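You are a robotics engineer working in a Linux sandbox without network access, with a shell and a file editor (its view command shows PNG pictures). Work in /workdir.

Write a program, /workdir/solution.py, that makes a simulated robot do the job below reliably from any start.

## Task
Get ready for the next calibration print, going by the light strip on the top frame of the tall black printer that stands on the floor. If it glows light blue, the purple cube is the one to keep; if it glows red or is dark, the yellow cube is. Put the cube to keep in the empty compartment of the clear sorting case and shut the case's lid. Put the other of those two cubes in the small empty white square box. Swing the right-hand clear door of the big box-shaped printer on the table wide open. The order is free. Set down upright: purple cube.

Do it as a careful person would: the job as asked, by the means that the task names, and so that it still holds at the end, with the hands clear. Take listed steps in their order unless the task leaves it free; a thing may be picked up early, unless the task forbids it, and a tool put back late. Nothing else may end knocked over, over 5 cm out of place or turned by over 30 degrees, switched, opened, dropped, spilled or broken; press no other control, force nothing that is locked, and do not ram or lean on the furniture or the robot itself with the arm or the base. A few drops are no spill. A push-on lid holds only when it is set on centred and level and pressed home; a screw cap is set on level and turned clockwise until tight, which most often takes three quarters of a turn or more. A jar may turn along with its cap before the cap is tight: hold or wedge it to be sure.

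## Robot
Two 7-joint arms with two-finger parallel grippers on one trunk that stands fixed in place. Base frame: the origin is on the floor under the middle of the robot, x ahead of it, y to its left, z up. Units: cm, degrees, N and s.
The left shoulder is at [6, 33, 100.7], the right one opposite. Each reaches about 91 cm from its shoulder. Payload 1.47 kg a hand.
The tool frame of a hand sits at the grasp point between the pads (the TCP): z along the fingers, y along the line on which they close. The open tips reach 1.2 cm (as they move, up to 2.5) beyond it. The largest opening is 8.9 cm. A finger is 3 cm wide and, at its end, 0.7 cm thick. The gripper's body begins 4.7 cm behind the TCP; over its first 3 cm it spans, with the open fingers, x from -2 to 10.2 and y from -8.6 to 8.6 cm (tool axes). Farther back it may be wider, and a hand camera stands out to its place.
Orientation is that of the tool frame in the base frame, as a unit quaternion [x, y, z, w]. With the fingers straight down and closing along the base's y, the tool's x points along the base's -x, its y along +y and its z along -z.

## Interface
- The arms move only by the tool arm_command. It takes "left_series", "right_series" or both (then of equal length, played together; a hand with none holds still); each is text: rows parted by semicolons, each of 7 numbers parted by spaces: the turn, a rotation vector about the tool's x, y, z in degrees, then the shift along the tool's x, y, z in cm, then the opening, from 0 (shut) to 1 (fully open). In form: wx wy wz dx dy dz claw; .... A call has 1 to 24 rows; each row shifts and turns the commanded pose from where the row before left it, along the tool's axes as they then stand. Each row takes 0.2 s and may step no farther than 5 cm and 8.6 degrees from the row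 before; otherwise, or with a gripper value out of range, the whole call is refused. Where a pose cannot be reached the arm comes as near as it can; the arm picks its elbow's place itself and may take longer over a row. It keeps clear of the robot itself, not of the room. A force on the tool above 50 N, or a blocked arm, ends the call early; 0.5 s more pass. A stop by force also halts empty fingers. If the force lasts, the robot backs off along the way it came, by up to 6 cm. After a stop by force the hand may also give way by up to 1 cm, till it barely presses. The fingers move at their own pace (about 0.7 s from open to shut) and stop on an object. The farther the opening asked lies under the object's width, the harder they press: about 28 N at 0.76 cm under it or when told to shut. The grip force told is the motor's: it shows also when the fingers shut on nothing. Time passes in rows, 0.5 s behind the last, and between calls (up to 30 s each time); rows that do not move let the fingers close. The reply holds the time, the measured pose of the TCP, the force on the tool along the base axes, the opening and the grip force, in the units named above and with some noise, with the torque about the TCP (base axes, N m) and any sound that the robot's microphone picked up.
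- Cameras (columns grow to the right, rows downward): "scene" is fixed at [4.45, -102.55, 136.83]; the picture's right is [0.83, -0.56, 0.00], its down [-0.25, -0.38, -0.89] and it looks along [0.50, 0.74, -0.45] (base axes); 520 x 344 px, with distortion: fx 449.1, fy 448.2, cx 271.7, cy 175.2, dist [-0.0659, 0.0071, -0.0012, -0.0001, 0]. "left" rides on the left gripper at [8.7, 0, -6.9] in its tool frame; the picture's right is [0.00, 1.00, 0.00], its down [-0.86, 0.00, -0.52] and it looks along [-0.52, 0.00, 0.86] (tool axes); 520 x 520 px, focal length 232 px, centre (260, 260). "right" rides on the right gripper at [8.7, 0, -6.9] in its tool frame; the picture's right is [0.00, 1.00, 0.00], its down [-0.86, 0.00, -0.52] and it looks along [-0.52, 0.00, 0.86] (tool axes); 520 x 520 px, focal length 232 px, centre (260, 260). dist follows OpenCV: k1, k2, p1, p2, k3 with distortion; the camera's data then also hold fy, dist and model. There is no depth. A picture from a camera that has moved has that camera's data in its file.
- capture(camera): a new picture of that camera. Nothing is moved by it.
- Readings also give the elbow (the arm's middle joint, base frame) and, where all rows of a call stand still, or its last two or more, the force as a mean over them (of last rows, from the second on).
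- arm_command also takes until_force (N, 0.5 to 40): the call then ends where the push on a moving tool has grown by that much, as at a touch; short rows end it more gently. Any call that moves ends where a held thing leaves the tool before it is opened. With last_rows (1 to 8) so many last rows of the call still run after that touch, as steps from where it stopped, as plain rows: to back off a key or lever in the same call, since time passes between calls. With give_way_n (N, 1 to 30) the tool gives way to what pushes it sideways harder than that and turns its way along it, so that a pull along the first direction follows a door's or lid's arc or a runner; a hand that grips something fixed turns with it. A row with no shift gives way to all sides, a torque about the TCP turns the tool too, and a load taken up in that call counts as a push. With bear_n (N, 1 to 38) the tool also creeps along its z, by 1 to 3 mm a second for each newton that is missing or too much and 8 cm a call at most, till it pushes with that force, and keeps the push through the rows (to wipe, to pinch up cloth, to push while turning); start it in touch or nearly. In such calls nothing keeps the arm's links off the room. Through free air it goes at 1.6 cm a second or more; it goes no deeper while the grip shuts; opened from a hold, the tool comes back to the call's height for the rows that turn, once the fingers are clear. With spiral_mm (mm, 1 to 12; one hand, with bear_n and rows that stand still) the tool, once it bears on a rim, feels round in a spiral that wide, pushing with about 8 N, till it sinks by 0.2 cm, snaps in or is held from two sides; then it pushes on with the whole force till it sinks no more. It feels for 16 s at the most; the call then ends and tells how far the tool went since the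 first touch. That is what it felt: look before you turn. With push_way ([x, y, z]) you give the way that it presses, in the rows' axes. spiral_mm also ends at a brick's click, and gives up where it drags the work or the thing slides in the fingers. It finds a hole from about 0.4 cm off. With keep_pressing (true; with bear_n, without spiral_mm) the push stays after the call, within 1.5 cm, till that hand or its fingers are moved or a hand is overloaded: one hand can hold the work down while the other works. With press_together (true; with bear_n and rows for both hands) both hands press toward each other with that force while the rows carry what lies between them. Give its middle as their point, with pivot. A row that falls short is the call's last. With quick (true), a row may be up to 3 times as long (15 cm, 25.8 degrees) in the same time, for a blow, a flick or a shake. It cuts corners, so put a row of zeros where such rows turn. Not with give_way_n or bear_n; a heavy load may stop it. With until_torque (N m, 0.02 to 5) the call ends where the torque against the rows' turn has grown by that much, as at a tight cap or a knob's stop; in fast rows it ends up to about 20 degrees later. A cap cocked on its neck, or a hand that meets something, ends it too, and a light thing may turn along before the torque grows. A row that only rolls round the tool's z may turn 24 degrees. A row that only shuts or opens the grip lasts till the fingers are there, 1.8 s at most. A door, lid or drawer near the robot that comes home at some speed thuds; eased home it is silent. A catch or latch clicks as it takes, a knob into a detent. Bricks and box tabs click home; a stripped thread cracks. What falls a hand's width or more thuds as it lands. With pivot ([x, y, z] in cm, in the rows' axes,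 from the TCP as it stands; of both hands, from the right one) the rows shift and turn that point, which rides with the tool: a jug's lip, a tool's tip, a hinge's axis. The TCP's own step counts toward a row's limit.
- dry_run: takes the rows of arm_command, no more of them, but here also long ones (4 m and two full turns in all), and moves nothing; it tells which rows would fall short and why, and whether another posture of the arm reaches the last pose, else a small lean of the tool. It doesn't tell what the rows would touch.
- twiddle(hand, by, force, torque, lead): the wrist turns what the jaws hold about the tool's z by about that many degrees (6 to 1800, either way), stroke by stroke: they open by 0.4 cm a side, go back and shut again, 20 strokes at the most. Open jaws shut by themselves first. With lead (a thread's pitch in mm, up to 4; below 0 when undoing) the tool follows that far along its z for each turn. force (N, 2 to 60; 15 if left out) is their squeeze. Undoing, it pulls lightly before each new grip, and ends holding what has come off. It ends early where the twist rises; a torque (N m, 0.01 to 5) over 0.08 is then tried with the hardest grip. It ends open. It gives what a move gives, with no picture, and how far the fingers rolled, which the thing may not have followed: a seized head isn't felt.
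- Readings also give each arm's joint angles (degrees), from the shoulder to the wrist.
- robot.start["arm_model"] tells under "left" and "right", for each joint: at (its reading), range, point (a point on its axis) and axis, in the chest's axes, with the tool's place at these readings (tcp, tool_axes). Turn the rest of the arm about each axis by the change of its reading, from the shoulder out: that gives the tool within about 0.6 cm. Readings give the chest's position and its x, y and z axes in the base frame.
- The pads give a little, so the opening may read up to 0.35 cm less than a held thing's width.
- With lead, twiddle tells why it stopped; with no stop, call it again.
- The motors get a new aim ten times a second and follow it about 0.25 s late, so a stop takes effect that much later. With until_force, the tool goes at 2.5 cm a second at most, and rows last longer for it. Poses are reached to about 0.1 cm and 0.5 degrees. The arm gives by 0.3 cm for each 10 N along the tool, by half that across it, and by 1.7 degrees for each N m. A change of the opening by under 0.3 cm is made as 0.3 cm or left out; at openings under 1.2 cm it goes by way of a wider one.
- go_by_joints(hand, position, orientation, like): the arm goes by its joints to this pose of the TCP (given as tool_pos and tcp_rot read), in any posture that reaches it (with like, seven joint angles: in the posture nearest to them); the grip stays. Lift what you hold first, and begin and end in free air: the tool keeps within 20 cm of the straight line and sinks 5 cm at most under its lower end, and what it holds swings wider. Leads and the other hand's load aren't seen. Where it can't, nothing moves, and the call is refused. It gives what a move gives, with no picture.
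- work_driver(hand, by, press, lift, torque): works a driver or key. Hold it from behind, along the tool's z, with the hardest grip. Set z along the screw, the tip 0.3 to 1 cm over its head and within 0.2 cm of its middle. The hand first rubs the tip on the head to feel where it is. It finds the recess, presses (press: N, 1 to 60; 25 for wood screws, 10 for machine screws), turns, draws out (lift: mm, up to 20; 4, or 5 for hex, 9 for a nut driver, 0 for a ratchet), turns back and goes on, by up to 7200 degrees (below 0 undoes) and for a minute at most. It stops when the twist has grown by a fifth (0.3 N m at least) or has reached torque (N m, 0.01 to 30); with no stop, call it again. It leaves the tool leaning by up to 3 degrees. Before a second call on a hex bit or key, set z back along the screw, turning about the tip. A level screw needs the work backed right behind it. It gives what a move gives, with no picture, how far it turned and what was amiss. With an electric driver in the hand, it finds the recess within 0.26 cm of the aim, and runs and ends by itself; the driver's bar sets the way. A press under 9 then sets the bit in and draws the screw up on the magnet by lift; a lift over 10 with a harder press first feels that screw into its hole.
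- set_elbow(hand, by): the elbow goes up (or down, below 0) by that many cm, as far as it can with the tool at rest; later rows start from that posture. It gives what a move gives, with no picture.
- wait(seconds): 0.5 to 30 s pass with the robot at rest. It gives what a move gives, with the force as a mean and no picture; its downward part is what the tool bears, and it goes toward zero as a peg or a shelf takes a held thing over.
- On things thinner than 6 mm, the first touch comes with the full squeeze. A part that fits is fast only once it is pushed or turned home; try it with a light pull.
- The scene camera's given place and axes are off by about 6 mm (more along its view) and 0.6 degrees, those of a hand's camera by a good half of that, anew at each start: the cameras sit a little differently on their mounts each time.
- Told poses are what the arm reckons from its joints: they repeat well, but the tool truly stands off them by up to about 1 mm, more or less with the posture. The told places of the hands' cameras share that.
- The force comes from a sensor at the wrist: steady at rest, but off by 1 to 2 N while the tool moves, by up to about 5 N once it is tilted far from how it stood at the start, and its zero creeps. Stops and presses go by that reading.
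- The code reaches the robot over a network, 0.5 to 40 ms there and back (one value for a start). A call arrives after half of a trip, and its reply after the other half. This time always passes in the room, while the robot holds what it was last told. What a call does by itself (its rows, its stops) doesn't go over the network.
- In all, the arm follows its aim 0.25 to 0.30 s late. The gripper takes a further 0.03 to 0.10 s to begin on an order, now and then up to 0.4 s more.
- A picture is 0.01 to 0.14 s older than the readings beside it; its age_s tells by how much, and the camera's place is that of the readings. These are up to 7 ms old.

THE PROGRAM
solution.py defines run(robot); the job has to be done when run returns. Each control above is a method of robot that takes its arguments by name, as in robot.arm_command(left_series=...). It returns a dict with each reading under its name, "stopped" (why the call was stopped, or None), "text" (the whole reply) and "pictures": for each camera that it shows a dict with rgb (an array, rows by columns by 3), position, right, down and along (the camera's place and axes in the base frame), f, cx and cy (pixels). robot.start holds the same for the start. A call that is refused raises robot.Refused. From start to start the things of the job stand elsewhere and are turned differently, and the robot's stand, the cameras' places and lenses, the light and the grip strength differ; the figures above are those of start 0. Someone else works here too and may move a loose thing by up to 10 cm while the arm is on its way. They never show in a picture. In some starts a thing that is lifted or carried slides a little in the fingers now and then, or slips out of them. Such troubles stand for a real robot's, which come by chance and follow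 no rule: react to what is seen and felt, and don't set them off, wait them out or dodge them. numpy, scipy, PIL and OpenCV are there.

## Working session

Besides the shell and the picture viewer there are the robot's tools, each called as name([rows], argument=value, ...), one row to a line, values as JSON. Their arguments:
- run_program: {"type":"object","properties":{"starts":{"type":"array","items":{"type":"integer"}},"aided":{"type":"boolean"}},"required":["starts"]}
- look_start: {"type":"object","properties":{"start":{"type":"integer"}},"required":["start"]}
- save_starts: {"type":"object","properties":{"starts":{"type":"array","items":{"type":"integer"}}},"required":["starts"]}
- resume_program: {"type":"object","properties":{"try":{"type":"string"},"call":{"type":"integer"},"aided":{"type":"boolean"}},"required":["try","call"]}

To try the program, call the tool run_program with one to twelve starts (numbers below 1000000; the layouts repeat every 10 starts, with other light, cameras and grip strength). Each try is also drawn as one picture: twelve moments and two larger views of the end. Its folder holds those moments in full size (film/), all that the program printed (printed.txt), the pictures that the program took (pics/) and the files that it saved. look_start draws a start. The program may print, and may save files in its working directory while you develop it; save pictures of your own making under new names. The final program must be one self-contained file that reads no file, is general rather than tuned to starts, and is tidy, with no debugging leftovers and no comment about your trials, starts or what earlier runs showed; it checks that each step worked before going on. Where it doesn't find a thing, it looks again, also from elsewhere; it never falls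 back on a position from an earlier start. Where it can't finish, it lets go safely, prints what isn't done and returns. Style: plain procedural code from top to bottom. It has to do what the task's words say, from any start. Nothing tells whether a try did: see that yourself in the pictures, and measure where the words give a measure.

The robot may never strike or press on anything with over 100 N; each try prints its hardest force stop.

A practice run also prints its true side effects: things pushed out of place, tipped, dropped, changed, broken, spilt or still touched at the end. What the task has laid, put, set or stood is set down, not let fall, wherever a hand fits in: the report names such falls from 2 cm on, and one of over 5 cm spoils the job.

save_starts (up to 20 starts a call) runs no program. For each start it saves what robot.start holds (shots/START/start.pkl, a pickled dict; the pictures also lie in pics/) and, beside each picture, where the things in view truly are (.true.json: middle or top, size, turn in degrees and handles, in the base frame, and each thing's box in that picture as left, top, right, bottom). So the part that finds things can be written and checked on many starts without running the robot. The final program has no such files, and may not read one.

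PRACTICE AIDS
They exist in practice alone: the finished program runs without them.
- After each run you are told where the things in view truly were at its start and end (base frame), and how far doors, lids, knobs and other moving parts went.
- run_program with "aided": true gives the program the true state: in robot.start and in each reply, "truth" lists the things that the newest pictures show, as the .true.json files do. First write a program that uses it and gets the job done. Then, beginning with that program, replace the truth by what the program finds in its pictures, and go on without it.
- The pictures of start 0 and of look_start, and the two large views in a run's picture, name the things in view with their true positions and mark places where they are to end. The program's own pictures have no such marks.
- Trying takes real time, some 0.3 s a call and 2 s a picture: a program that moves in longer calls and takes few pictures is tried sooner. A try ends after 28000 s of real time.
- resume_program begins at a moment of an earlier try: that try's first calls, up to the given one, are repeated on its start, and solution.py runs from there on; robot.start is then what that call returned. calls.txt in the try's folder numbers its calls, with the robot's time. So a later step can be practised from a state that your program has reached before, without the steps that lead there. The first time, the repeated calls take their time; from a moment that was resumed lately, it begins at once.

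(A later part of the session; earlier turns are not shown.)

```bash
cd /workdir && cat parts/30_room.py parts/40_move.py
```

```text
# ---------------------------------------------------------------- what is in the way

TABLE_TOP = 72.0
# Furniture in room coordinates: low corner, high corner.
FURNITURE = {
    "table": ((49.3, -78, 60), (125, 200, TABLE_TOP)),
    "printer": ((53.8, -20.05, 72), (118.5, 47, 174)),
    "right hinges": ((52.6, -19.8, 80), (54, -14, 129)),
    "left hinges": ((52.6, 41, 80), (54, 46.6, 129)),
    "top flap": ((51.5, -20, 134), (54, 47, 150)),
    "left handle": ((49.7, 15.9, 99), (54, 17.7, 112.5)),
    "first post": ((79.1, -58, 72), (85, -52.1, 87)),
    "posts": ((86, -59, 72), (113, -51.8, 91)),
    "tub": ((79.5, -82, 72), (114, -56.5, 86)),
    "boards": ((112, -75, 72), (125, -20, 135)),
    "socket bar": ((46.5, -73, 111), (54, -64.5, 138)),
    "socket cable": ((49.3, -70.3, 138), (51.8, -67.8, 220)),
    "cord": ((47.3, -67.6, 0), (49.5, -65.4, 113)),
    "shelves": ((0, -160, 0), (125, -93, 135)),
    "ceiling": ((-200, -200, 205), (200, 200, 220))}
DELTA_POSTS = np.array([[26.8, -49.9], [4.6, -85.5], [46.5, -87.0]])
DELTA_TOP = 98.0
# The robot's own stand, in the base frame.
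STAND = {"plate": ((-17, -46, 68), (17, 46, 74)), "mast": ((-13.5, -3.5, 74), (-6.5, 3.5, 165)),
         "head": ((-15, -8, 147), (4, 8, 166))}

DOOR_HINGE = np.array([53.5, -16.9, 0.0])
DOOR_WIDTH, DOOR_BOTTOM, DOOR_TOP, DOOR_STOP = 30.4, 74.5, 133.0, 120.0
DOOR_INSET = 0.6                             # from the hinge line back to the pane's middle
HANDLE = np.array([-2.9, 26.9, 105.8])       # middle of the bar, from the hinge line of the shut door

CUBE_SIZE = 2.0
BOX_WIDTH, BOX_HEIGHT, BOX_FLOOR = 8.4, 3.5, 0.3
# The case's frame: origin on the table under the middle of the hinge, x toward the front, y along the hinge.
CASE_DEPTH, CASE_LENGTH, CASE_HEIGHT, CASE_FLOOR = 12.6, 20.0, 2.2, 0.3
LID_AXIS_HEIGHT, LID_DEPTH, LID_OPEN = 2.4, 13.3, 100.0


def in_room(points):
    """Room coordinates to base coordinates."""
    return np.asarray(points, float) @ about_z(WORLD["room"][2]).T + [*WORLD["room"][:2], 0]


def to_room(points):
    return (np.asarray(points, float) - [*WORLD["room"][:2], 0]) @ about_z(WORLD["room"][2])


def block(origin, rot, low, high):
    """A box given by two corners in a frame, as middle, axes and half sizes."""
    return origin + rotate(rot, np.add(low, high) / 2), rot, np.subtract(high, low) / 2


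def door_frame(angle):
    return WORLD["hinge"], about_z(WORLD["room"][2] + np.asarray(angle, float))


def door_blocks(angle):
    frame = door_frame(angle)
    return {"door": block(*frame, (DOOR_INSET - 0.3, 0, DOOR_BOTTOM), (DOOR_INSET + 0.3, DOOR_WIDTH, DOOR_TOP)),
            "handle": block(*frame, HANDLE - [0.8, 0.8, 6.7], HANDLE + [3.2, 0.8, 6.7])}


def thing_frame(name):
    x, y, yaw = WORLD[name]
    return np.array([x, y, TABLE_TOP]), about_z(yaw)


def case_coordinates(name):
    origin, rot = thing_frame("case")
    return (thing_frame(name)[0] - origin) @ rot


def lies_in_case(name):
    x, y, _ = case_coordinates(name)
    return 0 < x < CASE_DEPTH and abs(y) < CASE_LENGTH / 2


def cube_foot(name):
    return thing_frame(name)[0] + CASE_FLOOR * UP * lies_in_case(name)


def lid_frame(angle):
    origin, rot = thing_frame("case")
    return origin + LID_AXIS_HEIGHT * UP, rot @ about_y(-np.asarray(angle, float))


def lid_block(angle):
    return block(*lid_frame(angle), (0, -CASE_LENGTH / 2, -0.2), (LID_DEPTH, CASE_LENGTH / 2, 0.2))


def obstacles():
    """Everything known to be in the way, by name, as blocks in the base frame."""
    room = in_room([0, 0, 0]), about_z(WORLD["room"][2])
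    found = {name: block(*room, *corners) for name, corners in FURNITURE.items()}
    found.update({name: block(np.zeros(3), np.eye(3), *corners) for name, corners in STAND.items()})
    for k in range(3):
        a, b = DELTA_POSTS[k], DELTA_POSTS[(k + 1) % 3]
        frame = in_room([*a, 0]), room[1] @ about_z(np.degrees(np.arctan2(*(b - a)[::-1])))
        length = np.linalg.norm(b - a)
        found[f"delta side {k}"] = block(*frame, (-3.5, -4.3, 0), (length + 3.5, 4.3, DELTA_TOP))
    found["delta middle"] = block(*room, (14, -90, 0), (42, -64, DELTA_TOP + 2))
    found.update(door_blocks(WORLD["door"]))
    for name in ("purple", "yellow", "green"):
        if name in WORLD:
            found[name] = block(*thing_frame(name), (-1, -1, 0), (1, 1, CUBE_SIZE + 0.1))
    if "box" in WORLD:
        half, (origin, rot) = BOX_WIDTH / 2, thing_frame("box")
        for k in range(4):
            frame = origin, rot @ about_z(90 * k)
            found[f"box wall {k}"] = block(*frame, (half - 0.5, -half, 0), (half, half, BOX_HEIGHT))
            found[f"box corner {k}"] = block(*frame, (half - 1.0, half - 1.0, 0), (half, half, BOX_HEIGHT))
    if "case" in WORLD:
        half = CASE_LENGTH / 2
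        found["case"] = block(*thing_frame("case"), (0, -half, 0), (CASE_DEPTH, half, CASE_HEIGHT))
        found["lid"] = lid_block(WORLD["lid"])
    return found


def block_gap(middles, radii, middle, rot, half):
    """Gaps between balls (postures x balls) and one block."""
    middle, rot, half = (np.asarray(a, np.float32) for a in (middle, rot, half))
    local = abs((middles - middle) @ rot) - half
    outside = np.maximum(local, 0)
    return np.sqrt(np.einsum("...i,...i", outside, outside)) - radii.astype(np.float32)


def ball_gaps(a, a_radii, b, b_radii):
    square = (a * a).sum(-1)[..., None] + (b * b).sum(-1)[..., None, :] - 2 * a @ flip(b)
    return np.sqrt(np.maximum(square, 0)) - (a_radii[:, None] + b_radii).astype(np.float32)


def clearance(hand, q, opening=None, without=(), touching=(), close=False, instead=None):
    """The least gap between an arm and everything else, for rows of joint angles.

    Obstacles named in without are left out, and those in touching are left out for the pads. instead holds
    blocks that replace or add to the present ones. close credits the gripper with some room, as its place is known far better than the elbow's.
    """
    opening = NOW[hand + "_opening"] if opening is None else opening
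    middles, radii, links = arm_balls(hand, q, opening)
    credit = np.float32(close * np.interp(links, [6, GRIPPER, KNUCKLE, PAD], [0, 0.8, 1.5, 1.7]))
    low, high = middles.min(0), middles.max(0)
    least = np.full(len(middles), 7.0)
    for name, (middle, rot, half) in {**obstacles(), **(instead or {})}.items():
        reach = abs(rot) @ half + 7 + radii[:, None]
        use = np.all((middle + reach > low) & (middle - reach < high), axis=1)
        use &= (links > (1 if name in STAND else 0)) & ((links < PAD) | (name not in touching))
        if use.any() and name not in without:
            least = np.minimum(least, (block_gap(middles[:, use], radii[use], middle, rot, half) + credit[use]).min(1))
    near, far = links <= 5, (links >= 3) & (links <= GRIPPER)
    apart = (links[far][None] - links[near][:, None] >= 3) | ((links[near] == 5)[:, None] & (links[far] == GRIPPER))
    own = ball_gaps(middles[:, near], radii[near], middles[:, far], radii[far])
    least = np.minimum(least, own[:, apart].min(1) + 2.0)
    if "other arm" not in without:
        other = HANDS[1 - HANDS.index(hand)]
        theirs, their_radii, their_links = arm_balls(other, joints(other), NOW[other + "_opening"])
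        use = np.all((theirs[0] > low.min(0) - 18) & (theirs[0] < high.max(0) + 18), axis=1) & (their_links < PAD)
        if use.any():
            gaps = ball_gaps(middles[:, links > 0], radii[links > 0], theirs[0, use], their_radii[use])
            least = np.minimum(least, gaps.min((1, 2)) - 1.0)
    return least


# ---------------------------------------------------------------- moving

TRAVEL_GAP = 3.0


def order(robot, control, **arguments):
    """Use one of the robot's controls and keep its readings."""
    try:
        reply = getattr(robot, control)(**arguments)
    except robot.Refused as why:
        raise Trouble(f"{control} was refused: {why}")
    NOW.update(reply)
    return reply


def joints(hand):
    return np.array(NOW[hand + "_joint angles"], float)


def hand_pose(hand):
    return np.array(NOW[hand + "_tool_pos"], float), Rotation.from_quat(NOW[hand + "_tcp_rot"]).as_matrix()


def sweep(a, b):
    """Roughly how far, in cm, the arm's parts travel between two postures."""
    return np.linalg.norm((np.asarray(b) - a) * JOINT_LEVERS, axis=-1)


def between(a, b):
    return np.linspace(a, b, 2 + int(sweep(a, b) / 1.5))


def plan_path(hand, goal, **scene):
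    """Postures from the present one to the goal, with clear straight joint moves between them."""
    ends = np.array([joints(hand), goal])
    end_gaps = clearance(hand, ends, **scene)

    def clear_part(a, b, gap):
        q = between(a, b)
        need = np.minimum(gap, (end_gaps - 0.3 + 0.04 * sweep(q[:, None], ends)).min(1))
        good = np.cumprod(clearance(hand, q, **scene) >= need).astype(bool)
        return q[good], good[-1]

    for gap in (TRAVEL_GAP, 0.6 * TRAVEL_GAP):
        path = list(ends) if clear_part(*ends, gap)[1] else grow_trees(ends, lambda a, b: clear_part(a, b, gap))
        if path is not None:
            break
    else:
        raise Trouble(f"no clear way for the {hand} arm")
    for _ in range(60 if len(path) > 2 else 0):
        dense = [(k, q) for k in range(len(path) - 1) for q in between(path[k], path[k + 1])]
        (i, a), (j, b) = (dense[n] for n in sorted(RNG.integers(len(dense), size=2)))
        if i < j and clear_part(a, b, gap)[1]:
            path = path[:i + 1] + [a, b] + path[j + 1:]
    short = [0]
    while short[-1] < len(path) - 1:
        start = short[-1]
        short.append(next((k for k in range(len(path) - 1, start + 1, -1) if clear_part(path[start], path[k], gap)[1]),
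                          start + 1))
    return [path[k] for k in short]


def grow_trees(ends, clear_part):
    """Grow a tree of postures from each end until the two meet."""
    trees = [[(end, None)] for end in ends]

    def extend(tree, target):
        parent = int(sweep(np.array([node for node, _ in tree]), target).argmin())
        q, whole = clear_part(tree[parent][0], target)
        for node in ([*q[8:-1:8], q[-1]] if whole else q[4:-2:8]):
            tree.append((node, parent))
            parent = len(tree) - 1
        return whole

    def branch(tree):
        nodes, k = [], len(tree) - 1
        while k is not None:
            nodes.append(tree[k][0])
            k = tree[k][1]
        return nodes

    for attempt in range(900):
        one, other = trees[attempt % 2], trees[1 - attempt % 2]
        size = len(one)
        around = one[RNG.integers(size)][0] if attempt % 3 else ends.mean(0)
        extend(one, np.clip(around + RNG.normal(0, RNG.choice([12, 30, 60]), 7), JOINT_LOW, JOINT_HIGH))
        if len(one) > size and extend(other, one[-1][0]):
            return branch(trees[0])[::-1] + branch(trees[1])[1:]
    return None


def swing_arm(robot, hand, goal, **scene):
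    """Bring an arm to a posture by its joints, through free air."""
    for _ in range(6):
        path = plan_path(hand, goal, **scene)
        stops = [q for a, b in zip(path, path[1:])
                 for q in np.linspace(a, b, 2 + int(max(sweep(a, b) / 26, abs(b - a).max() / 45)))[1:]]
        for k, q in enumerate(stops):
            pos, rot = tool_pose(hand, q)
            reply = order(robot, "go_by_joints", hand=hand, position=pos[0].tolist(),
                          orientation=Rotation.from_matrix(rot[0]).as_quat().tolist(), like=q.tolist())
            if reply["stopped"]:
                raise Trouble(f"the {hand} arm was stopped on its way: {reply['stopped']}")
            if k == len(stops) - 1:
                return
            planned = clearance(hand, between(q, stops[k + 1]), **scene).min()
            if clearance(hand, between(joints(hand), stops[k + 1]), **scene).min() < min(planned - 0.7, 1.5):
                break
    raise Trouble(f"the {hand} arm keeps straying from its way")


def glide(start_pos, start_rot, pos, rot, step=1.5):
    """Poses along a straight move, the start left out."""
    spin = turn_between(start_rot, rot)
    count = int(max(np.linalg.norm(pos - start_pos) / step, np.degrees(np.linalg.norm(spin)) / min(7, 4 * step))) + 1
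    shares = np.arange(1, count + 1)[:, None] / count
    return start_pos + shares * (pos - start_pos), Rotation.from_rotvec(shares * spin).as_matrix() @ start_rot


def run_poses(robot, hand, places, rots, opening, **options):
    """Lead the tool through a list of poses, one row each. Returns the reply of the last call."""
    rots = np.broadcast_to(rots, (len(places), 3, 3))
    for first in range(0, len(places), 24):
        pos, rot = hand_pose(hand)
        rows = []
        for next_pos, next_rot in zip(places[first:first + 24], rots[first:first + 24]):
            spin = Rotation.from_matrix(rot.T @ next_rot).as_rotvec(degrees=True)
            rows.append(" ".join(f"{v:.4f}" for v in (*spin, *rot.T @ (next_pos - pos), min(opening / FULL_OPENING, 1))))
            pos, rot = next_pos, next_rot
        reply = order(robot, "arm_command", **{hand + "_series": "; ".join(rows)}, **options)
        if reply["stopped"]:
            break
    return reply


def move(robot, hand, pos, rot, opening, step=1.5, **options):
    return run_poses(robot, hand, *glide(*hand_pose(hand), pos, rot, step), opening, **options)


def set_opening(robot, hand, opening):
    return order(robot, "arm_command", **{hand + "_series": f"0 0 0 0 0 0 {min(opening / FULL_OPENING, 1):.4f}"})


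def merit(hand, q, gap, enough=3.5):
    """How good postures are to go to: roomy, near, and away from joint limits and singular postures."""
    return (np.minimum(gap, enough) - 0.012 * sweep(joints(hand), q) - 0.06 * np.maximum(0, 15 - slack(q))
            - 0.06 * np.maximum(0, 12 - abs(q[:, 1])) - 0.04 * np.maximum(0, 15 - abs(q[:, 5])))


def rehearse(hand, q, steps, least=0.5):
    """Predict how the arm would follow a row of tool poses from each of the postures q.

    Each step holds places, orientations (one for all, or one for each posture) and the scene for clearance().
    Returns the postures at each step and their clearance, lessened near joint limits; it is -inf once they fail.
    """
    q, alive = np.array(q, float), np.arange(len(q))
    trail, gaps = np.zeros((len(steps), *q.shape)), np.full((len(steps), len(q)), -np.inf)
    for k, (pos, rot, scene) in enumerate(steps):
        if not len(alive):
            break
        reached, miss = follow(hand, q[alive], np.broadcast_to(pos, (len(q), 3))[alive],
                               np.broadcast_to(rot, (len(q), 3, 3))[alive])
        gap = np.minimum(clearance(hand, reached, **scene), 1.0 + 0.25 * slack(reached))
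        gap = np.minimum(gap, 6.0 - 0.15 * abs(reached - q[alive]).max(1))
        q[alive] = trail[k, alive] = reached
        good = (miss < 0.15) & (gap > least)
        alive = alive[good]
        gaps[k, alive] = gap[good]
    return trail, gaps


def some(count, limit):
    return np.sort(RNG.permutation(count)[:limit])


def path_gap(hand, places, rots, **scene):
    """The least clearance that the arm would have if it followed these poses now."""
    return rehearse(hand, joints(hand)[None], [(pos, rot, scene) for pos, rot in zip(places, rots)])[1].min()


def way_out(hand, q, **scene):
    """The posture at the end of a short straight move from a narrow place into freer air, if it needs one."""
    start_gap = clearance(hand, q, **scene)[0]
    if start_gap > (5.0 if scene.get("close") else 3.5):
        return None
    (pos,), (rot,) = tool_pose(hand, q)
    shifts = unit(0.5 * UP - 0.5 * rot[:, 2] + RNG.normal(0, 0.6, (120, 3))) * RNG.uniform(3, 9, (120, 1))
    steps = [(pos + share * shifts, rot, scene) for share in np.linspace(0, 1, 7)[1:]]
    trail, gaps = rehearse(hand, np.tile(q, (len(shifts), 1)), steps, min(start_gap, 2.0) - 0.6)
    best = (gaps[-1] + gaps.min(0) + gaps.mean(0)).argmax()
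    return trail[-1, best] if gaps[-1, best] > start_gap + 0.3 else None


def leave(robot, hand, **scene):
    """Draw the hand out of a narrow place."""
    out = way_out(hand, joints(hand), **scene)
    if out is not None:
        (pos,), (rot,) = tool_pose(hand, out)
        move(robot, hand, pos, rot, NOW[hand + "_opening"], step=0.5, until_force=12)


def travel(robot, hand, goal, **scene):
    """Bring an arm to a posture, with straight guarded moves where it starts or ends in a narrow place."""
    (pos,), (rot,) = tool_pose(hand, goal)
    direct = glide(*hand_pose(hand), pos, rot)
    if sweep(joints(hand), goal) > 8 or path_gap(hand, *direct, **scene) < 1.8:
        leave(robot, hand, close=True)
        outside = way_out(hand, goal, **scene)
        swing_arm(robot, hand, goal if outside is None else outside, **scene)
        if outside is None:
            return
    if move(robot, hand, pos, rot, NOW[hand + "_opening"], step=0.5, until_force=12)["stopped"]:
        raise Trouble(f"the {hand} hand met something on its way")


def park(robot, hand):
    """Fold an idle arm away from the door's swing and from the other arm."""
    q1, q2, q4, q6 = grid(np.arange(-160, 161, 10), (-35, -15), (115, 140), (35, 65))
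    q = np.c_[q1, q2, 0 * q1, q4, 0 * q1, q6, np.full(len(q1), np.clip(joints(hand)[6], -120, 120))]
    q = np.r_[q, joints(hand)[None]]
    middles, radii, links = arm_balls(hand, q, NOW[hand + "_opening"])
    other = shoulder(HANDS[1 - HANDS.index(hand)]) + 15 * UP
    busy = np.minimum(np.linalg.norm((middles - WORLD["hinge"])[..., :2], axis=-1) - DOOR_WIDTH,
                      np.linalg.norm(middles - other, axis=-1) - 30) - radii
    outreach = np.linalg.norm((middles - shoulder(hand))[..., :2], axis=-1).max(1)
    score = (np.minimum(clearance(hand, q), 4) + 0.25 * np.minimum(busy[:, links > 2].min(1), 22)
             - 0.1 * np.maximum(outreach, 35) - 0.004 * sweep(joints(hand), q))
    if score.argmax() < len(q) - 1:
        travel(robot, hand, q[score.argmax()])
```

```bash
cd /workdir && cat parts/50_see.py parts/52_aim.py parts/60_cubes.py parts/65_carry.py
```

```text
# ---------------------------------------------------------------- pictures

CAMERA_PLACE = np.array([8.66, 0, -6.95])
CAMERA_AXES = np.array([[0, 1, 0], [-0.856, 0, -0.517], [-0.517, 0, 0.856]])   # right, down, along; in the tool frame
# Outline of an open finger as its camera sees it: two ends of each edge, the finger lying on the way's right.
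FINGER_EDGES = np.array([[(1.5, 5.1, -2.3), (1.5, 5.1, 0.8)], [(1.5, 5.05, 1.1), (1.5, 4.65, 1.1)],
                         [(1.1, 4.45, 1.1), (-1.1, 4.45, 1.1)], [(-1.5, 4.45, 0.7), (-1.5, 4.45, -2.2)]])
MOUNTS = {}   # for each hand's camera: the edges seen so far with open fingers, and its true offset in its own axes


def as_view(shot, camera):
    """A picture with what is needed to measure in it."""
    view = {"camera": camera, "rgb": shot["rgb"], "told place": np.array(shot["position"], float),
            "axes": np.array([shot["right"], shot["down"], shot["along"]], float),
            "focal": np.array([shot["f"], shot.get("fy", shot["f"])]), "centre": np.array([shot["cx"], shot["cy"]]) - 0.5,
            "distortion": np.array(shot.get("dist", np.zeros(5)), float)}
    view["brightness"] = np.log(shot["rgb"].astype(np.float32).mean(2) + 12)
    if camera in HANDS:
        view.update(tool=hand_pose(camera), opening=NOW[camera + "_opening"])
        if view["opening"] > FULL_OPENING - 0.1:
            calibrate(view)
    return view


def picture(robot, camera):
    return as_view(robot.capture(camera=camera)["pictures"][camera], camera)


def eye(view):
    return view["told place"] + MOUNTS.get(view["camera"], {}).get("offset", np.zeros(3)) @ view["axes"]


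def project(view, points):
    """Pixels of points in the base frame; far outside the picture for points that the lens doesn't take in."""
    local = (np.asarray(points, float) - eye(view)) @ view["axes"].T
    x, y = np.moveaxis(local[..., :2] / np.maximum(local[..., 2:], 1e-3), -1, 0)
    k1, k2, p1, p2, k3 = view["distortion"]
    r = np.minimum(x * x + y * y, 1.5)
    gain = 1 + r * (k1 + r * (k2 + r * k3))
    bent = np.stack([x * gain + 2 * p1 * x * y + p2 * (r + 2 * x * x), y * gain + p1 * (r + 2 * y * y) + 2 * p2 * x * y], -1)
    return np.where(local[..., 2:] > 0.5, view["centre"] + view["focal"] * bent, -1e4)


def on_level(view, pixels, height):
    """Where the lines of sight through pixels reach a height."""
    flat = (np.reshape(pixels, (-1, 1, 2)) - view["centre"]) / view["focal"]
    rays = np.c_[cv2.undistortPoints(flat, np.eye(3), view["distortion"])[:, 0], np.ones(len(flat))] @ view["axes"]
    return eye(view) + rays * ((height - eye(view)[2]) / rays[:, 2])[:, None]


def sample(image, pixels):
    """Values of a one-channel image between its pixels; 0 outside."""
    return map_coordinates(image, [pixels[..., 1], pixels[..., 0]], order=1)


def in_picture(view, pixels, margin=2):
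    return np.all((pixels > margin) & (pixels < np.array(view["rgb"].shape[1::-1]) - 1 - margin), axis=-1)


def slopes(image, blur=0.9, strong=0.04):
    """The gradient of an image as two images, with strong edges counting no more than clear ones."""
    dy, dx = np.gradient(cv2.GaussianBlur(image, (0, 0), blur))
    return np.array([dx, dy]) / (np.hypot(dx, dy) + strong)


def edge_strength(gradient, pixels):
    """How much brighter it gets toward the right of lines (... x points x 2), at each of their points."""
    way = np.gradient(pixels, axis=-2)
    way /= np.linalg.norm(way, axis=-1, keepdims=True) + 1e-9
    return sample(gradient[1], pixels) * way[..., 0] - sample(gradient[0], pixels) * way[..., 1]


def polish(score, start, steps):
    """Climb from start to the nearest peak of score."""
    simplex = np.r_[[start], start + np.diag(steps)]
    return minimize(lambda x: -score(x), start, method="Nelder-Mead",
                    options={"initial_simplex": simplex, "xatol": 0.004, "fatol": 1e-3}).x


def calibrate(view):
    """Find how far a hand's camera sits from its told place, by where its pictures show the open fingers."""
    mount = MOUNTS.setdefault(view["camera"], {"edges": 0, "count": 0})
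    mount["edges"], mount["count"] = mount["edges"] + slopes(view["brightness"], strong=0.1), mount["count"] + 1
    edges = np.r_[FINGER_EDGES, FINGER_EDGES[:, ::-1] * [1, -1, 1]]
    outline = (np.linspace(edges[:, 0], edges[:, 1], 12, axis=1) - CAMERA_PLACE) @ CAMERA_AXES.T

    def match(offset):
        local = outline - offset[..., None, None, :]
        strength = edge_strength(mount["edges"], view["centre"] + view["focal"] * local[..., :2] / local[..., 2:])
        return strength.sum((-1, -2)) / mount["count"] - 6 * (offset ** 2).sum(-1)

    offsets = np.stack(grid(np.arange(-0.6, 0.61, 0.06), np.arange(-0.66, 0.67, 0.11), np.arange(-0.66, 0.67, 0.11)), 1)
    mount["offset"] = polish(match, offsets[match(offsets).argmax()], [0.04] * 3)
    mount["match"] = match(mount["offset"])


# ---------------------------------------------------------------- aiming a hand camera

CAMERA_SIGHT = unit([-0.38, 0, 0.925])   # a line of sight that passes between the fingers' tips and the picture's top


def viewpoint(hand, target, toward_eye, distances, spread):
    """The best posture for a hand's camera to see the target from within spread degrees of a direction."""
    count = 1500
    aside = unit(np.cross(toward_eye, RNG.normal(size=(count, 3))))
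    off = np.radians(spread) * np.sqrt(RNG.uniform(size=(count, 1)))
    sight = -(np.cos(off) * unit(toward_eye) + np.sin(off) * aside)
    distance = RNG.uniform(*distances, size=(count, 1))
    right = unit(np.cross(sight, RNG.normal(size=(count, 3))))
    in_tool = np.stack([[0, 1, 0], np.cross(CAMERA_SIGHT, [0, 1, 0]), CAMERA_SIGHT], axis=-1)
    rot = np.stack([right, np.cross(sight, right), sight], axis=-1) @ in_tool.T
    q, index = postures(hand, target - distance * sight - rot @ CAMERA_PLACE, rot, step=12)
    if not len(q):
        return None, -np.inf
    cost = np.degrees(off[index, 0]) / spread + (distance[index, 0] - distances[0]) / np.ptp(distances)
    pick = np.argsort(0.5 * cost - merit(hand, q, 0) + RNG.uniform(0, 1.5, len(q)))[:2500]
    q, cost = q[pick], cost[pick]
    gap = clearance(hand, q)
    score = np.where(gap > 2.0, merit(hand, q, gap) - 0.5 * cost, -np.inf)
    return q[score.argmax()], score.max()


def look(robot, hands, target, toward_eye, distances, spread=15):
    """Take a picture of the target with whichever of the hands gets there best."""
    for wider in (1, 2):
        choices = [viewpoint(hand, target, toward_eye, (distances[0], distances[1] * (0.6 + 0.4 * wider)), spread * wider)
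                   for hand in hands]
        best = int(np.argmax([score for _, score in choices]))
        if np.isfinite(choices[best][1]):
            travel(robot, hands[best], choices[best][0])
            return picture(robot, hands[best])
    raise Trouble("no camera can be brought to where it is needed")




# ---------------------------------------------------------------- planning a cube's move

CUBE_OPENING = 3.4     # round a cube before it is gripped
TIP_LIFT = 0.4         # from the cube's foot up to the pads' lowest corner
HOVER = 4.5            # from the table up to the foot of a carried cube
GOOD_GAP, LEAST_GAP = 3.0, 1.8
TILTS = np.arange(0, 61, 5)


def tip_pose(corner, heading, tilt, flipped, opening):
    """The tool pose that puts the lowest corner of the fingertips at a point."""
    rot = pointing(heading, tilt, flipped)
    return corner - rotate(pointing(heading, tilt), [PAD_WIDTH / 2, 0, tip_reach(opening)]), rot


def grip_pose(foot, heading, tilt, flipped):
    """The tool pose for a cube that stands at foot, with the part of the pads that dips into the case centred on it."""
    lean, dip = np.radians(tilt), CASE_HEIGHT - CASE_FLOOR - TIP_LIFT
    behind, ahead = dip * np.tan(lean), np.minimum(PAD_WIDTH * np.cos(lean), dip / np.tan(lean + 1e-6))
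    corner = foot + about_z(heading)[..., 0] * ((behind - ahead) / 2)[..., None] + TIP_LIFT * UP
    return tip_pose(corner, heading, tilt, flipped, CUBE_SIZE)


def set_down_choices(target):
    """Where a cube's foot may be put for a target, the tool's heading there, and a cost for each choice."""
    if target == "case":
        origin, rot = thing_frame("case")
        depth, side = grid((6.5, 7.5, 8.5, 9.3), (-90, 90))
        spots = np.c_[depth, np.full(len(depth), WORLD["compartment"]), np.full(len(depth), CASE_FLOOR)]
        return origin + spots @ rot.T, WORLD["case"][2] + side, 0.05 * abs(depth - 7.5)
    if target == "box":
        heading, ahead = grid(np.arange(0, 360, 15), (-0.7, 0, 0.8, 1.6))
        spots = about_z(heading)[..., 0] * ahead[:, None] + BOX_FLOOR * UP
        return thing_frame("box")[0] + spots, heading, 0.1 * abs(ahead)
    x, y, heading = grid(np.arange(56, 75, 3), np.arange(-42, -27, 3), np.arange(0, 360, 90))
    spots = in_room(np.c_[x, y, np.full(len(x), TABLE_TOP)])
    room = np.min([block_gap(spots[None] + UP, np.zeros(len(x)), *shape)[0] for name, shape in obstacles().items()
                   if name not in ("table", WORLD["moving"])], axis=0)
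    best = np.argsort(0.1 * x - np.minimum(room, 7))[:32]
    return spots[best], heading[best] + WORLD["room"][2], -0.1 * room[best]


def cube_scenes(target):
    """Arguments for clearance() while the cube is taken, carried and set down."""
    common = {"without": (WORLD["moving"],), "close": True}
    return ({**common, "opening": CUBE_OPENING, "touching": ("table", "case") if lies_in_case(WORLD["moving"]) else ("table",)},
            {**common, "opening": CUBE_SIZE},
            {**common, "opening": CUBE_SIZE + 0.8, "touching": ("table", "case") if target == "case" else ("table",)})


def carry_pose(way, share):
    """The tool pose at a share of the way from above the cube's old place to above its new one."""
    share = np.asarray(share, float)
    s = share[..., None]
    foot = (1 - s) * way["start"] + s * way["end"] + 4 * s * (1 - s) * way["bend"]
    foot[..., 2] = TABLE_TOP + HOVER
    return grip_pose(foot, way["heading"] + way["spin"] * share ** way["lag"], way["tilt"], way["flipped"])


def best_carry(hand, q, grips, target, lifted, trials):
    """Try random ways to the target, each from one of the postures q with its grip (start, heading, tilt, flipped).

    Returns the best way with its score, or None.
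    """
    taking, carrying, setting = cube_scenes(target)
    spots, headings, costs = set_down_choices(target)
    kinds, kind = np.unique(np.c_[grips["tilt"], grips["flipped"]], axis=0, return_inverse=True)
    k, choice = (a.astype(int) for a in grid(range(len(kinds)), range(len(spots))))
    there, index = postures(hand, *grip_pose(spots[choice], headings[choice], *kinds[k].T), step=15)
    pick = some(len(there), 9000)
    usable = np.zeros(len(k), bool)
    if len(pick):
        usable[index[pick][clearance(hand, there[pick], **setting) > LEAST_GAP]] = True
    start, choice = np.nonzero(usable.reshape(len(kinds), -1)[kind.ravel()])
    if not len(start):
        return None
    spin = wrap(headings[choice] - grips["heading"][start])
    weight = np.exp(-abs(spin) / (60 if target == "box" else 200) - 3 * grips["cost"][start] - costs[choice])
    pick = RNG.choice(len(start), trials, p=weight / weight.sum())
    start, choice, spin = start[pick], choice[pick], spin[pick]
    spin -= 360 * np.sign(spin) * (RNG.uniform(60, 300, trials) < abs(spin))
    way = {name: values[start] for name, values in grips.items()}
    end = spots[choice] - about_z(headings[choice])[..., 0] * way["back"][:, None] * (0.2 if target == "case" else 1)
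    way.update(end=end, spin=spin, lag=RNG.choice([1, 1, 1.7], trials),
               bend=RNG.normal(0, 3, (trials, 3)) * [1, 1, 0] * RNG.integers(2, size=(trials, 1)))
    low, rot = grip_pose(way["end"], way["heading"] + spin, way["tilt"], way["flipped"])
    steps = [(*carry_pose(way, np.full(trials, s)), carrying if s or lifted else taking) for s in np.linspace(0, 1, 15)]
    steps += [(low + rise * UP, rot, setting) for rise in (2.8, 1.4, 0)]
    trail, gaps = rehearse(hand, q[start], steps, LEAST_GAP)
    score = (np.minimum(gaps.min(0), GOOD_GAP) + 0.2 * np.minimum(gaps, GOOD_GAP + 2).mean(0) - way["cost"] - costs[choice]
             - 0.002 * abs(spin) - 0.03 * np.linalg.norm(way["bend"], axis=1))
    best = score.argmax()
    if not np.isfinite(score[best]):
        return None
    return {"score": score[best], "gaps": gaps[:, best], "hand": hand, "target": target, "above": trail[0, best],
            **{name: values[best] for name, values in way.items()}}


def plan_transfer(target):
    """Choose the hand, the grip and the way for the cube that is to be moved. Returns None if there is none."""
    foot = cube_foot(WORLD["moving"])
    skew, back, heading, tilt, flipped = grid((0, -10, 10), (0, 0.4, 0.8), np.arange(0, 360, 90), TILTS, (0, 1))
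    heading += WORLD[WORLD["moving"]][2] + skew
    start = foot - about_z(heading)[..., 0] * back[:, None]
    costs = 0.05 * abs(skew) + 0.5 * back + tilt * (0.02 if target == "case" else 0.008)
    ways = []
    for hand in HANDS:
        q, index = postures(hand, *grip_pose(start, heading, tilt, flipped), step=10)
        if not len(q):
            continue
        pick = np.argsort(costs[index] * (skew[index] != 0) + back[index] + RNG.uniform(0, 2, len(q)))[:14000]
        q, index = q[pick], index[pick]
        gap = np.minimum(clearance(hand, q, **cube_scenes(target)[0]), 1.0 + 0.25 * slack(q))
        q, index, gap = (a[gap > LEAST_GAP] for a in (q, index, gap))
        if len(q):
            cost = GOOD_GAP - merit(hand, q, gap, GOOD_GAP) + costs[index]
            grips = {"start": start[index], "heading": heading[index], "tilt": tilt[index], "flipped": flipped[index],
                     "back": back[index], "skew": skew[index], "cost": 0.5 * cost}
            ways.append(best_carry(hand, q, grips, target, False, 1500))
    return max(filter(None, ways), key=lambda way: way["score"], default=None)


def heading_now(way):
    jaws = hand_pose(way["hand"])[1][:, 1] * (-1 if way["flipped"] else 1)
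    return np.degrees(np.arctan2(jaws[1], jaws[0])) - 90


def foot_under(way):
    """Where the foot of a cube would be that the hand holds as planned."""
    return hand_pose(way["hand"])[0] - grip_pose(np.zeros(3), heading_now(way), way["tilt"], way["flipped"])[0]


def replan_carry(way, target):
    """A way to the target for the cube in the hand, from where the hand is now."""
    grip = {"start": foot_under(way), "heading": heading_now(way), "cost": 0.0,
            **{name: way[name] for name in ("tilt", "flipped", "back")}}
    grips = {name: np.array([value]) for name, value in grip.items()}
    return best_carry(way["hand"], joints(way["hand"])[None], grips, target, True, 400)


# ---------------------------------------------------------------- moving a cube

def holds_cube(hand):
    return CUBE_SIZE - 0.5 < NOW[hand + "_opening"] < CUBE_SIZE + 0.7 and NOW[hand + "_gripper_force"] > 5


def lower(robot, hand, pos, rot, opening, beyond=0.0):
    """Go down gently to a pose and a little beyond, until something is touched. Returns the height left over."""
    if not move(robot, hand, pos + 1.8 * UP, rot, opening, step=0.3, until_force=4)["stopped"]:
        move(robot, hand, pos - beyond * UP, rot, opening, step=0.12, until_force=2.5)
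    return hand_pose(hand)[0][2] - pos[2]


def rise(robot, hand, height, opening):
    pos, rot = hand_pose(hand)
    return move(robot, hand, pos + height * UP, rot, opening, step=0.6)


def shift_of(name, before):
    """How a thing has moved since it was last seen: a shift in the base frame and a turn."""
    change = np.subtract(WORLD[name], before)
    return np.array([*change[:2], 0]), wrap(change[2], 360 if name == "case" else 90)


def take_cube(robot, way):
    """Go over the cube, look at it again, grip and lift it. Returns whether it is in the hand."""
    hand, name = way["hand"], WORLD["moving"]
    travel(robot, hand, way["above"], close=True)
    set_opening(robot, hand, CUBE_OPENING)
    before = WORLD[name]
    if name not in note_things(picture(robot, hand)):
        return False
    shift, turned = shift_of(name, before)
    pos, rot = grip_pose(way["start"] + shift, way["heading"] + turned, way["tilt"], way["flipped"])
    path = pos + np.linspace(HOVER, 0, 4)[:, None] * UP, [rot] * 4
    if np.linalg.norm(shift) > 1.2 or abs(turned) > 10 or path_gap(hand, *path, **cube_scenes("table")[0]) < LEAST_GAP - 0.3:
        return False
    move(robot, hand, pos + HOVER * UP, rot, CUBE_OPENING)
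    left_over = lower(robot, hand, pos, rot, CUBE_OPENING)
    if left_over < 0.5:
        set_opening(robot, hand, 0)
    if left_over < 0.5 and holds_cube(hand):
        rise(robot, hand, HOVER - left_over, 0)
        return holds_cube(hand)
    set_opening(robot, hand, CUBE_OPENING)
    rise(robot, hand, HOVER - left_over, CUBE_OPENING)
    return False


def carry_cube(robot, way):
    """Carry the cube in the hand to its target, look at that again, and set the cube down."""
    hand, name, target = way["hand"], WORLD["moving"], way["target"]
    for attempt in range(6):
        if attempt == 4:
            target = "table"
        way = replan_carry(way, target) or replan_carry(way, "table")
        if way is None:
            raise Trouble(f"no clear way to carry the {name} cube")
        target = way["target"]
        length = np.linalg.norm(way["end"] - way["start"]) + 2 * np.linalg.norm(way["bend"])
        shares = np.linspace(0, 1, 2 + int(way["lag"] * max(length / 1.2, abs(way["spin"]) / 5)))[1:]
        run_poses(robot, hand, *carry_pose(way, shares), 0)
        pos, rot = grip_pose(way["end"], way["heading"] + way["spin"], way["tilt"], way["flipped"])
        WORLD[name] = (*foot_under(way)[:2], WORLD[name][2])
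        if not holds_cube(hand):
            return
        if np.linalg.norm(hand_pose(hand)[0][:2] - pos[:2]) > 1:
            continue
        if target != "table":
            before = WORLD[target]
            if target not in note_things(picture(robot, hand), held=name):
                continue
            shift, turned = shift_of(target, before)
            if np.linalg.norm(shift) > 0.8 or abs(turned) > (4 if target == "case" else 15):
                continue
            spin = about_z(turned if target == "case" else 0)
            pos, rot = thing_frame(target)[0] + spin @ (pos + shift - thing_frame(target)[0]), spin @ rot
            move(robot, hand, np.r_[pos[:2], hand_pose(hand)[0][2]], rot, 0)
        left_over = lower(robot, hand, pos, rot, 0, beyond=0.5)
        if left_over < 0.9 or not holds_cube(hand):
            set_opening(robot, hand, CUBE_SIZE + 0.8)
            rise(robot, hand, TABLE_TOP + HOVER - way["end"][2] - left_over, CUBE_SIZE + 0.8)
            return
        rise(robot, hand, TABLE_TOP + HOVER - way["end"][2] - left_over, 0)
    raise Trouble(f"found no place to set the {name} cube down")


def is_placed(name, target):
    if target == "case":
        x, y, _ = case_coordinates(name)
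        return 1 < x < CASE_DEPTH - 1 and abs(y - WORLD["compartment"]) < 1.8
    origin, rot = thing_frame("box")
    return abs((thing_frame(name)[0] - origin) @ rot).max() < BOX_WIDTH / 2 - 0.8


def put_cube(robot, name, target):
    """Put a cube in the case or the box, and see that it is there."""
    WORLD["moving"] = name
    for _ in range(12):
        if is_placed(name, target):
            return
        way = plan_transfer(target) or plan_transfer("table")
        if way is None:
            raise Trouble(f"the {name} cube can't be reached")
        if take_cube(robot, way):
            carry_cube(robot, way)
        set_opening(robot, way["hand"], CUBE_OPENING + 1)
        if name not in note_things(picture(robot, way["hand"])):
            search(robot, name)
    raise Trouble(f"the {name} cube would not go in the {target}")
```

```bash
cd /workdir && cat parts/70_lid.py parts/80_door.py parts/dev.py parts/stub.py x4.py mk.sh
```

```text
# ---------------------------------------------------------------- the lid

LID_REACH = 11.2    # from the hinge to where the fingertips bear on the lid
LID_PRESS = 10.0    # the lid is pushed by its arc down to this angle, and from there straight down


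def lid_pose(push, angle, back=0.0):
    """The pose of the shut fingers with their lower corner on the lid's arc, or drawn back from there."""
    origin, rot = lid_frame(angle)
    corner = origin + LID_REACH * rot[..., 0] + np.asarray(push["side"])[..., None] * rot[..., 1]
    pos, tool = tip_pose(corner, WORLD["case"][2] + 180 + push["swivel"], push["tilt"], push["flipped"], 0)
    return pos - back * tool[..., 2], tool


def plan_lid_push():
    """Choose how to hook the shut fingers over the lid's upper edge and draw it forward and down."""
    names = ("start", "side", "swivel", "tilt", "flipped")
    pushes = dict(zip(names, grid(WORLD["lid"] + np.array([12, 16, 20, 25]), np.arange(-7, 7.1, 1.75), (-20, 0, 20),
                                  np.arange(5, 46, 5), (0, 1))))
    free = {"opening": 0, "close": True}
    pushing = {**free, "without": ("lid",), "touching": ("case",)}
    plans = []
    for hand in HANDS:
        q, index = postures(hand, *lid_pose(pushes, pushes["start"]), step=12)
        pick = some(len(q), 15000)
        if not len(pick):
            continue
        q, index = q[pick], index[pick]
        gap = clearance(hand, q, **free)
        cost = 0.06 * abs(pushes["side"]) + 0.015 * abs(pushes["swivel"]) + 0.01 * abs(pushes["tilt"] - 20)
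        pick = np.argsort(cost[index] - merit(hand, q, gap) + RNG.uniform(0, 0.5, len(q)))[:800]
        q, push, cost = q[pick], {name: values[index[pick]] for name, values in pushes.items()}, cost[index[pick]]
        trail, entry = rehearse(hand, q, [(*lid_pose(push, push["start"], back), free) for back in (0, 1.5, 3, 5)])
        arc = rehearse(hand, q, [(*lid_pose(push, share * push["start"]), pushing) for share in np.linspace(1, 0, 13)])[1]
        gap = np.minimum(entry.min(0), arc.min(0))
        score = np.where(gap > LEAST_GAP, merit(hand, q, gap) - cost, -np.inf)
        best = score.argmax()
        if np.isfinite(score[best]):
            plans.append({"score": score[best], "gap": gap[best], "hand": hand, "outside": trail[-1, best],
                          **{name: values[best] for name, values in push.items()}})
    return max(plans, key=lambda plan: plan["score"], default=None)


# ---------------------------------------------------------------- the door

DOOR_GOAL = DOOR_STOP - 4
HANDLE_OPENING, HANDLE_WIDTH = 5.0, 1.8
HANDLE_DEPTH = 1.5    # from the fingertips back to the bar's middle


def handle_pose(grip, angle, back=0.0):
    """The tool pose that holds the door's handle at a door angle, or one drawn back from there."""
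    origin, rot = door_frame(angle)
    tool = rot @ pointing(grip["swivel"], grip["tilt"], grip["flipped"])
    bar = origin + rot @ HANDLE + np.asarray(grip["rise"])[..., None] * UP
    return bar - tool[..., 2] * (tip_reach(HANDLE_WIDTH) - HANDLE_DEPTH + back), tool


def door_scene(angle, opening, alone=False):
    return {"opening": opening, "close": True, "touching": ("handle",), "instead": door_blocks(angle),
            "without": ("other arm",) if alone else ()}


def door_angles(start):
    return np.linspace(start, DOOR_GOAL, 2 + int(abs(DOOR_GOAL - start) / 6))


def plan_pull():
    """Choose the hand and the grip that take the door farthest open in one go."""
    grips = dict(zip(("swivel", "tilt", "flipped", "rise"),
                     grid(np.arange(-50, 51, 10), np.arange(40, 141, 10), (0, 1), (-1.5, 0, 1.5))))
    angles, plans = door_angles(WORLD["door"]), []
    for hand in HANDS:
        q, index = postures(hand, *handle_pose(grips, angles[0]), step=12)
        pick = some(len(q), 12000)
        if not len(pick):
            continue
        pick = pick[clearance(hand, q[pick], **door_scene(angles[0], HANDLE_OPENING, True)) > LEAST_GAP + 0.3]
        pick = pick[some(len(pick), 4000)]
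        q, grip = q[pick], {name: values[index[pick]] for name, values in grips.items()}
        trail, gaps = rehearse(hand, q, [(*handle_pose(grip, angle), door_scene(angle, HANDLE_WIDTH, True))
                                         for angle in angles], LEAST_GAP + 0.3)
        last = np.maximum(np.isfinite(gaps).sum(0) - 1, 0)
        least = gaps.min(0, where=np.isfinite(gaps), initial=9)
        score = angles[last] / 8 + merit(hand, q, least) - 0.015 * abs(grip["swivel"]) - 0.01 * abs(grip["tilt"] - 90)
        for k in np.argsort(-score)[:40]:
            one = {name: values[k] for name, values in grip.items()}
            ends = [rehearse(hand, trail[n, k][None], [(*handle_pose(one, angles[n], back), door_scene(
                angles[n], HANDLE_OPENING, True)) for back in (0, 2, 4)]) for n in (0, last[k])]
            gap = min(least[k], *(end[1].min() for end in ends))
            if last[k] > 0 and gap > LEAST_GAP:
                plans.append({"score": score[k] + gap - least[k], "gap": gap, "hand": hand, "outside": ends[0][0][-1, 0], "end": angles[last[k]],
                              "final": ends[1][0][-1, 0], **one})
    return max(plans, key=lambda plan: plan["score"], default=None)
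import time as _time
np.set_printoptions(precision=2,suppress=True,linewidth=170)
_order=order
def order(robot,control,**a):
    h=a.get('hand') or ('left' if 'left_series' in a else 'right')
    q0=joints(h)
    r=_order(robot,control,**a)
    x=''
    if control=='go_by_joints': x='err %.1f gap %.1f'%(abs(joints(h)-a['like']).max(),clearance(h,joints(h))[0])
    if control=='arm_command': x='rows %d %s'%(a[h+'_series'].count(';')+1,{k:v for k,v in a.items() if 'series' not in k})
    extra=[l for l in r['text'].split('\n') if not any(l.startswith(k) for k in('time','left_','right_','chest','left joints','right joints'))]
    print('  t=%.1f'%NOW['time'],control[:3],h[0],np.array(NOW[h+'_tool_pos']),' '.join('%d'%v for v in joints(h)),'F',NOW[h+'_contact_force'],'o',NOW[h+'_opening'],'g',NOW[h+'_gripper_force'],x,(r['stopped'] or '')[:95],[e for e in extra if e and not e.startswith('stopped')] or '')
    return r
def truth_world(robot):
    T={}
    for t in robot.start['truth']:
        n=t['name']
        if n=='test cube': n='purple' if t['size'][2]>2.05 else 'yellow'
        T[n]=t
    ax=T['sorting case lid']['axis'];yaw=round((np.degrees(np.arctan2(ax[1],ax[0]))-66)/5)*5
    o=np.array(T['cube printer right door']['pivot'])-about_z(yaw)@DOOR_HINGE
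    WORLD.update(room=(o[0],o[1],yaw),door=0.,lid=100.)
    WORLD['hinge']=in_room(DOOR_HINGE)
    for a,b in(('purple','purple'),('yellow','yellow'),('box','mould box')):
        WORLD[a]=(*T[b]['centre'][:2],T[b]['yaw'])
    WORLD['compartment']=2.4;WORLD['green']=(*in_room([72,-28,0])[:2],0)
    WORLD['case']=(*T['sorting case lid']['pivot'][:2],yaw+156)
def why(hand,q,opening=None,without=(),touching=(),close=False,instead=None):
    opening = NOW[hand + "_opening"] if opening is None else opening
    m,r,l=arm_balls(hand,q,opening);out=[]
    credit=close*np.interp(l,[6,7,8,9],[0,.8,1.5,1.7])
    for name,b in {**obstacles(),**(instead or {})}.items():
        if name in without: continue
        g=block_gap(m,r,*b)[0];use=(l>(1 if name in STAND else 0))&((l<9)|(name not in touching))
        k=np.where(use,g+credit,99).argmin();out.append((round(float(g[k]+credit[k]),1),name,'L%d'%l[k],'raw %.1f'%g[k]))
    return sorted(out)[:3]
import pickle as _pk
_LOG=[]
def picture(robot,camera):
    r=robot.capture(camera=camera);p=r['pictures'][camera];p['truth']=r.get('truth');p['camera']=camera
    if camera in HANDS: p['hand']=hand_pose(camera);p['opening']=NOW[camera+'_opening']
    p['world']=dict(WORLD);p['time']=NOW['time']
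    if hasattr(robot,'call'):
        _LOG.append(1);_pk.dump(p,open('shot%02d.pkl'%len(_LOG),'wb'))
    print('  picture',len(_LOG),camera)
    return p
def name_of(t):
    n=t['name']
    if n=='test cube':
        if t['size'][2]>2.05: return 'purple'
        g=WORLD.get('green')
        return 'green' if g and np.hypot(t['centre'][0]-g[0],t['centre'][1]-g[1])<1.5 else 'yellow'
    return {'mould box':'box','sorting case lid':'case'}.get(n)
def note_things(p,held=None):
    seen=set()
    for t in p.get('truth') or []:
        n=name_of(t)
        if n==held and n:
            pos,rot=p['hand'];print('   held',(np.array(t['centre'])-pos)@rot,'tilt',t['tilt'])
        if not n or n==held: continue
        new=(*t['pivot'][:2],np.degrees(np.arctan2(t['axis'][1],t['axis'][0]))+90) if n=='case' else (*t['centre'][:2],t['yaw'])
        if n in WORLD and np.hypot(*np.subtract(new,WORLD[n])[:2])>0.15: print('   MOVED',n,np.array(WORLD[n]),'->',np.array(new),t.get('tilt'),t['centre'][2])
        WORLD[n]=new;seen.add(n)
    print('   seen',seen)
    return seen
def search(robot,name):
    print('SEARCH',name)
    for t in ([70,-32,72],[80,-38,72],[62,-45,72]):
        if name in note_things(look(robot,HANDS,in_room(t),about_z(WORLD['room'][2])@[-0.4,-0.2,1],(26,36))): return
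    raise Trouble('lost '+name)
def tr(robot,hand,*names):
    for c in ('scene',):
        for t in picture(robot,c)['truth']:
            if t['name'].endswith(names): print('   TRUTH',t['name'],t.get('centre'),t.get('now'),t.get('yaw'),t.get('axis'))
def run(robot):
    NOW.update(robot.start);truth_world(robot);print(WORLD)
    park(robot,'left')
    push=plan_lid_push();hand=push['hand'];print(push)
    leave(robot,hand,close=True);set_opening(robot,hand,0)
    travel(robot,hand,push['outside'],close=True)
    picture(robot,hand)
    move(robot,hand,*lid_pose(push,push['start']),0,step=0.4,until_force=3)
    a=push['start']
    for b in (95,75,55,35,15):
        run_poses(robot,hand,*lid_pose(push,np.linspace(a,b,10)[1:]),0,until_force=8);a=b
        tr(robot,hand,'sorting case','lid')
    pos,rot=lid_pose(push,0.)
    move(robot,hand,pos-UP*.5,rot,0,step=0.1,until_force=2);print('h',hand_pose(hand)[0]-pos);tr(robot,hand,'sorting case','lid')
    for f in (5,10,15):
        move(robot,hand,pos-UP*1.,rot,0,step=0.08,until_force=f);print('h',hand_pose(hand)[0]-pos);tr(robot,hand,'sorting case','lid')
    rise(robot,hand,5,0);tr(robot,hand,'sorting case','lid')
    WORLD['lid']=0.
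    grip=plan_pull();hand=grip['hand'];print(grip)
    set_opening(robot,hand,HANDLE_OPENING)
    travel(robot,hand,grip['outside'],close=True);picture(robot,hand)
    move(robot,hand,*handle_pose(grip,0.),HANDLE_OPENING,step=0.4,until_force=4);picture(robot,hand)
    set_opening(robot,hand,0)
    a=0
    for b in [1,2,4,8]+list(range(20,117,12)):
        P=[handle_pose(grip,x) for x in np.linspace(a,b,7)[1:]];a=b
        r=run_poses(robot,hand,[p for p,_ in P],[p for _,p in P],0);WORLD['door']=b
        print('door',b,'F door',np.array(NOW[hand+'_contact_force'])@door_frame(b)[1],NOW[hand+'_moment'],why(hand,joints(hand),close=True,touching=('handle',)))
        if r['stopped']: break
    set_opening(robot,hand,HANDLE_OPENING)
    move(robot,hand,*handle_pose(grip,a,4),HANDLE_OPENING,step=0.5);tr(robot,hand,'right door')
    robot.wait(seconds=5)
cat parts/[1-8]*.py parts/dev.py "$@" > solution.py
```

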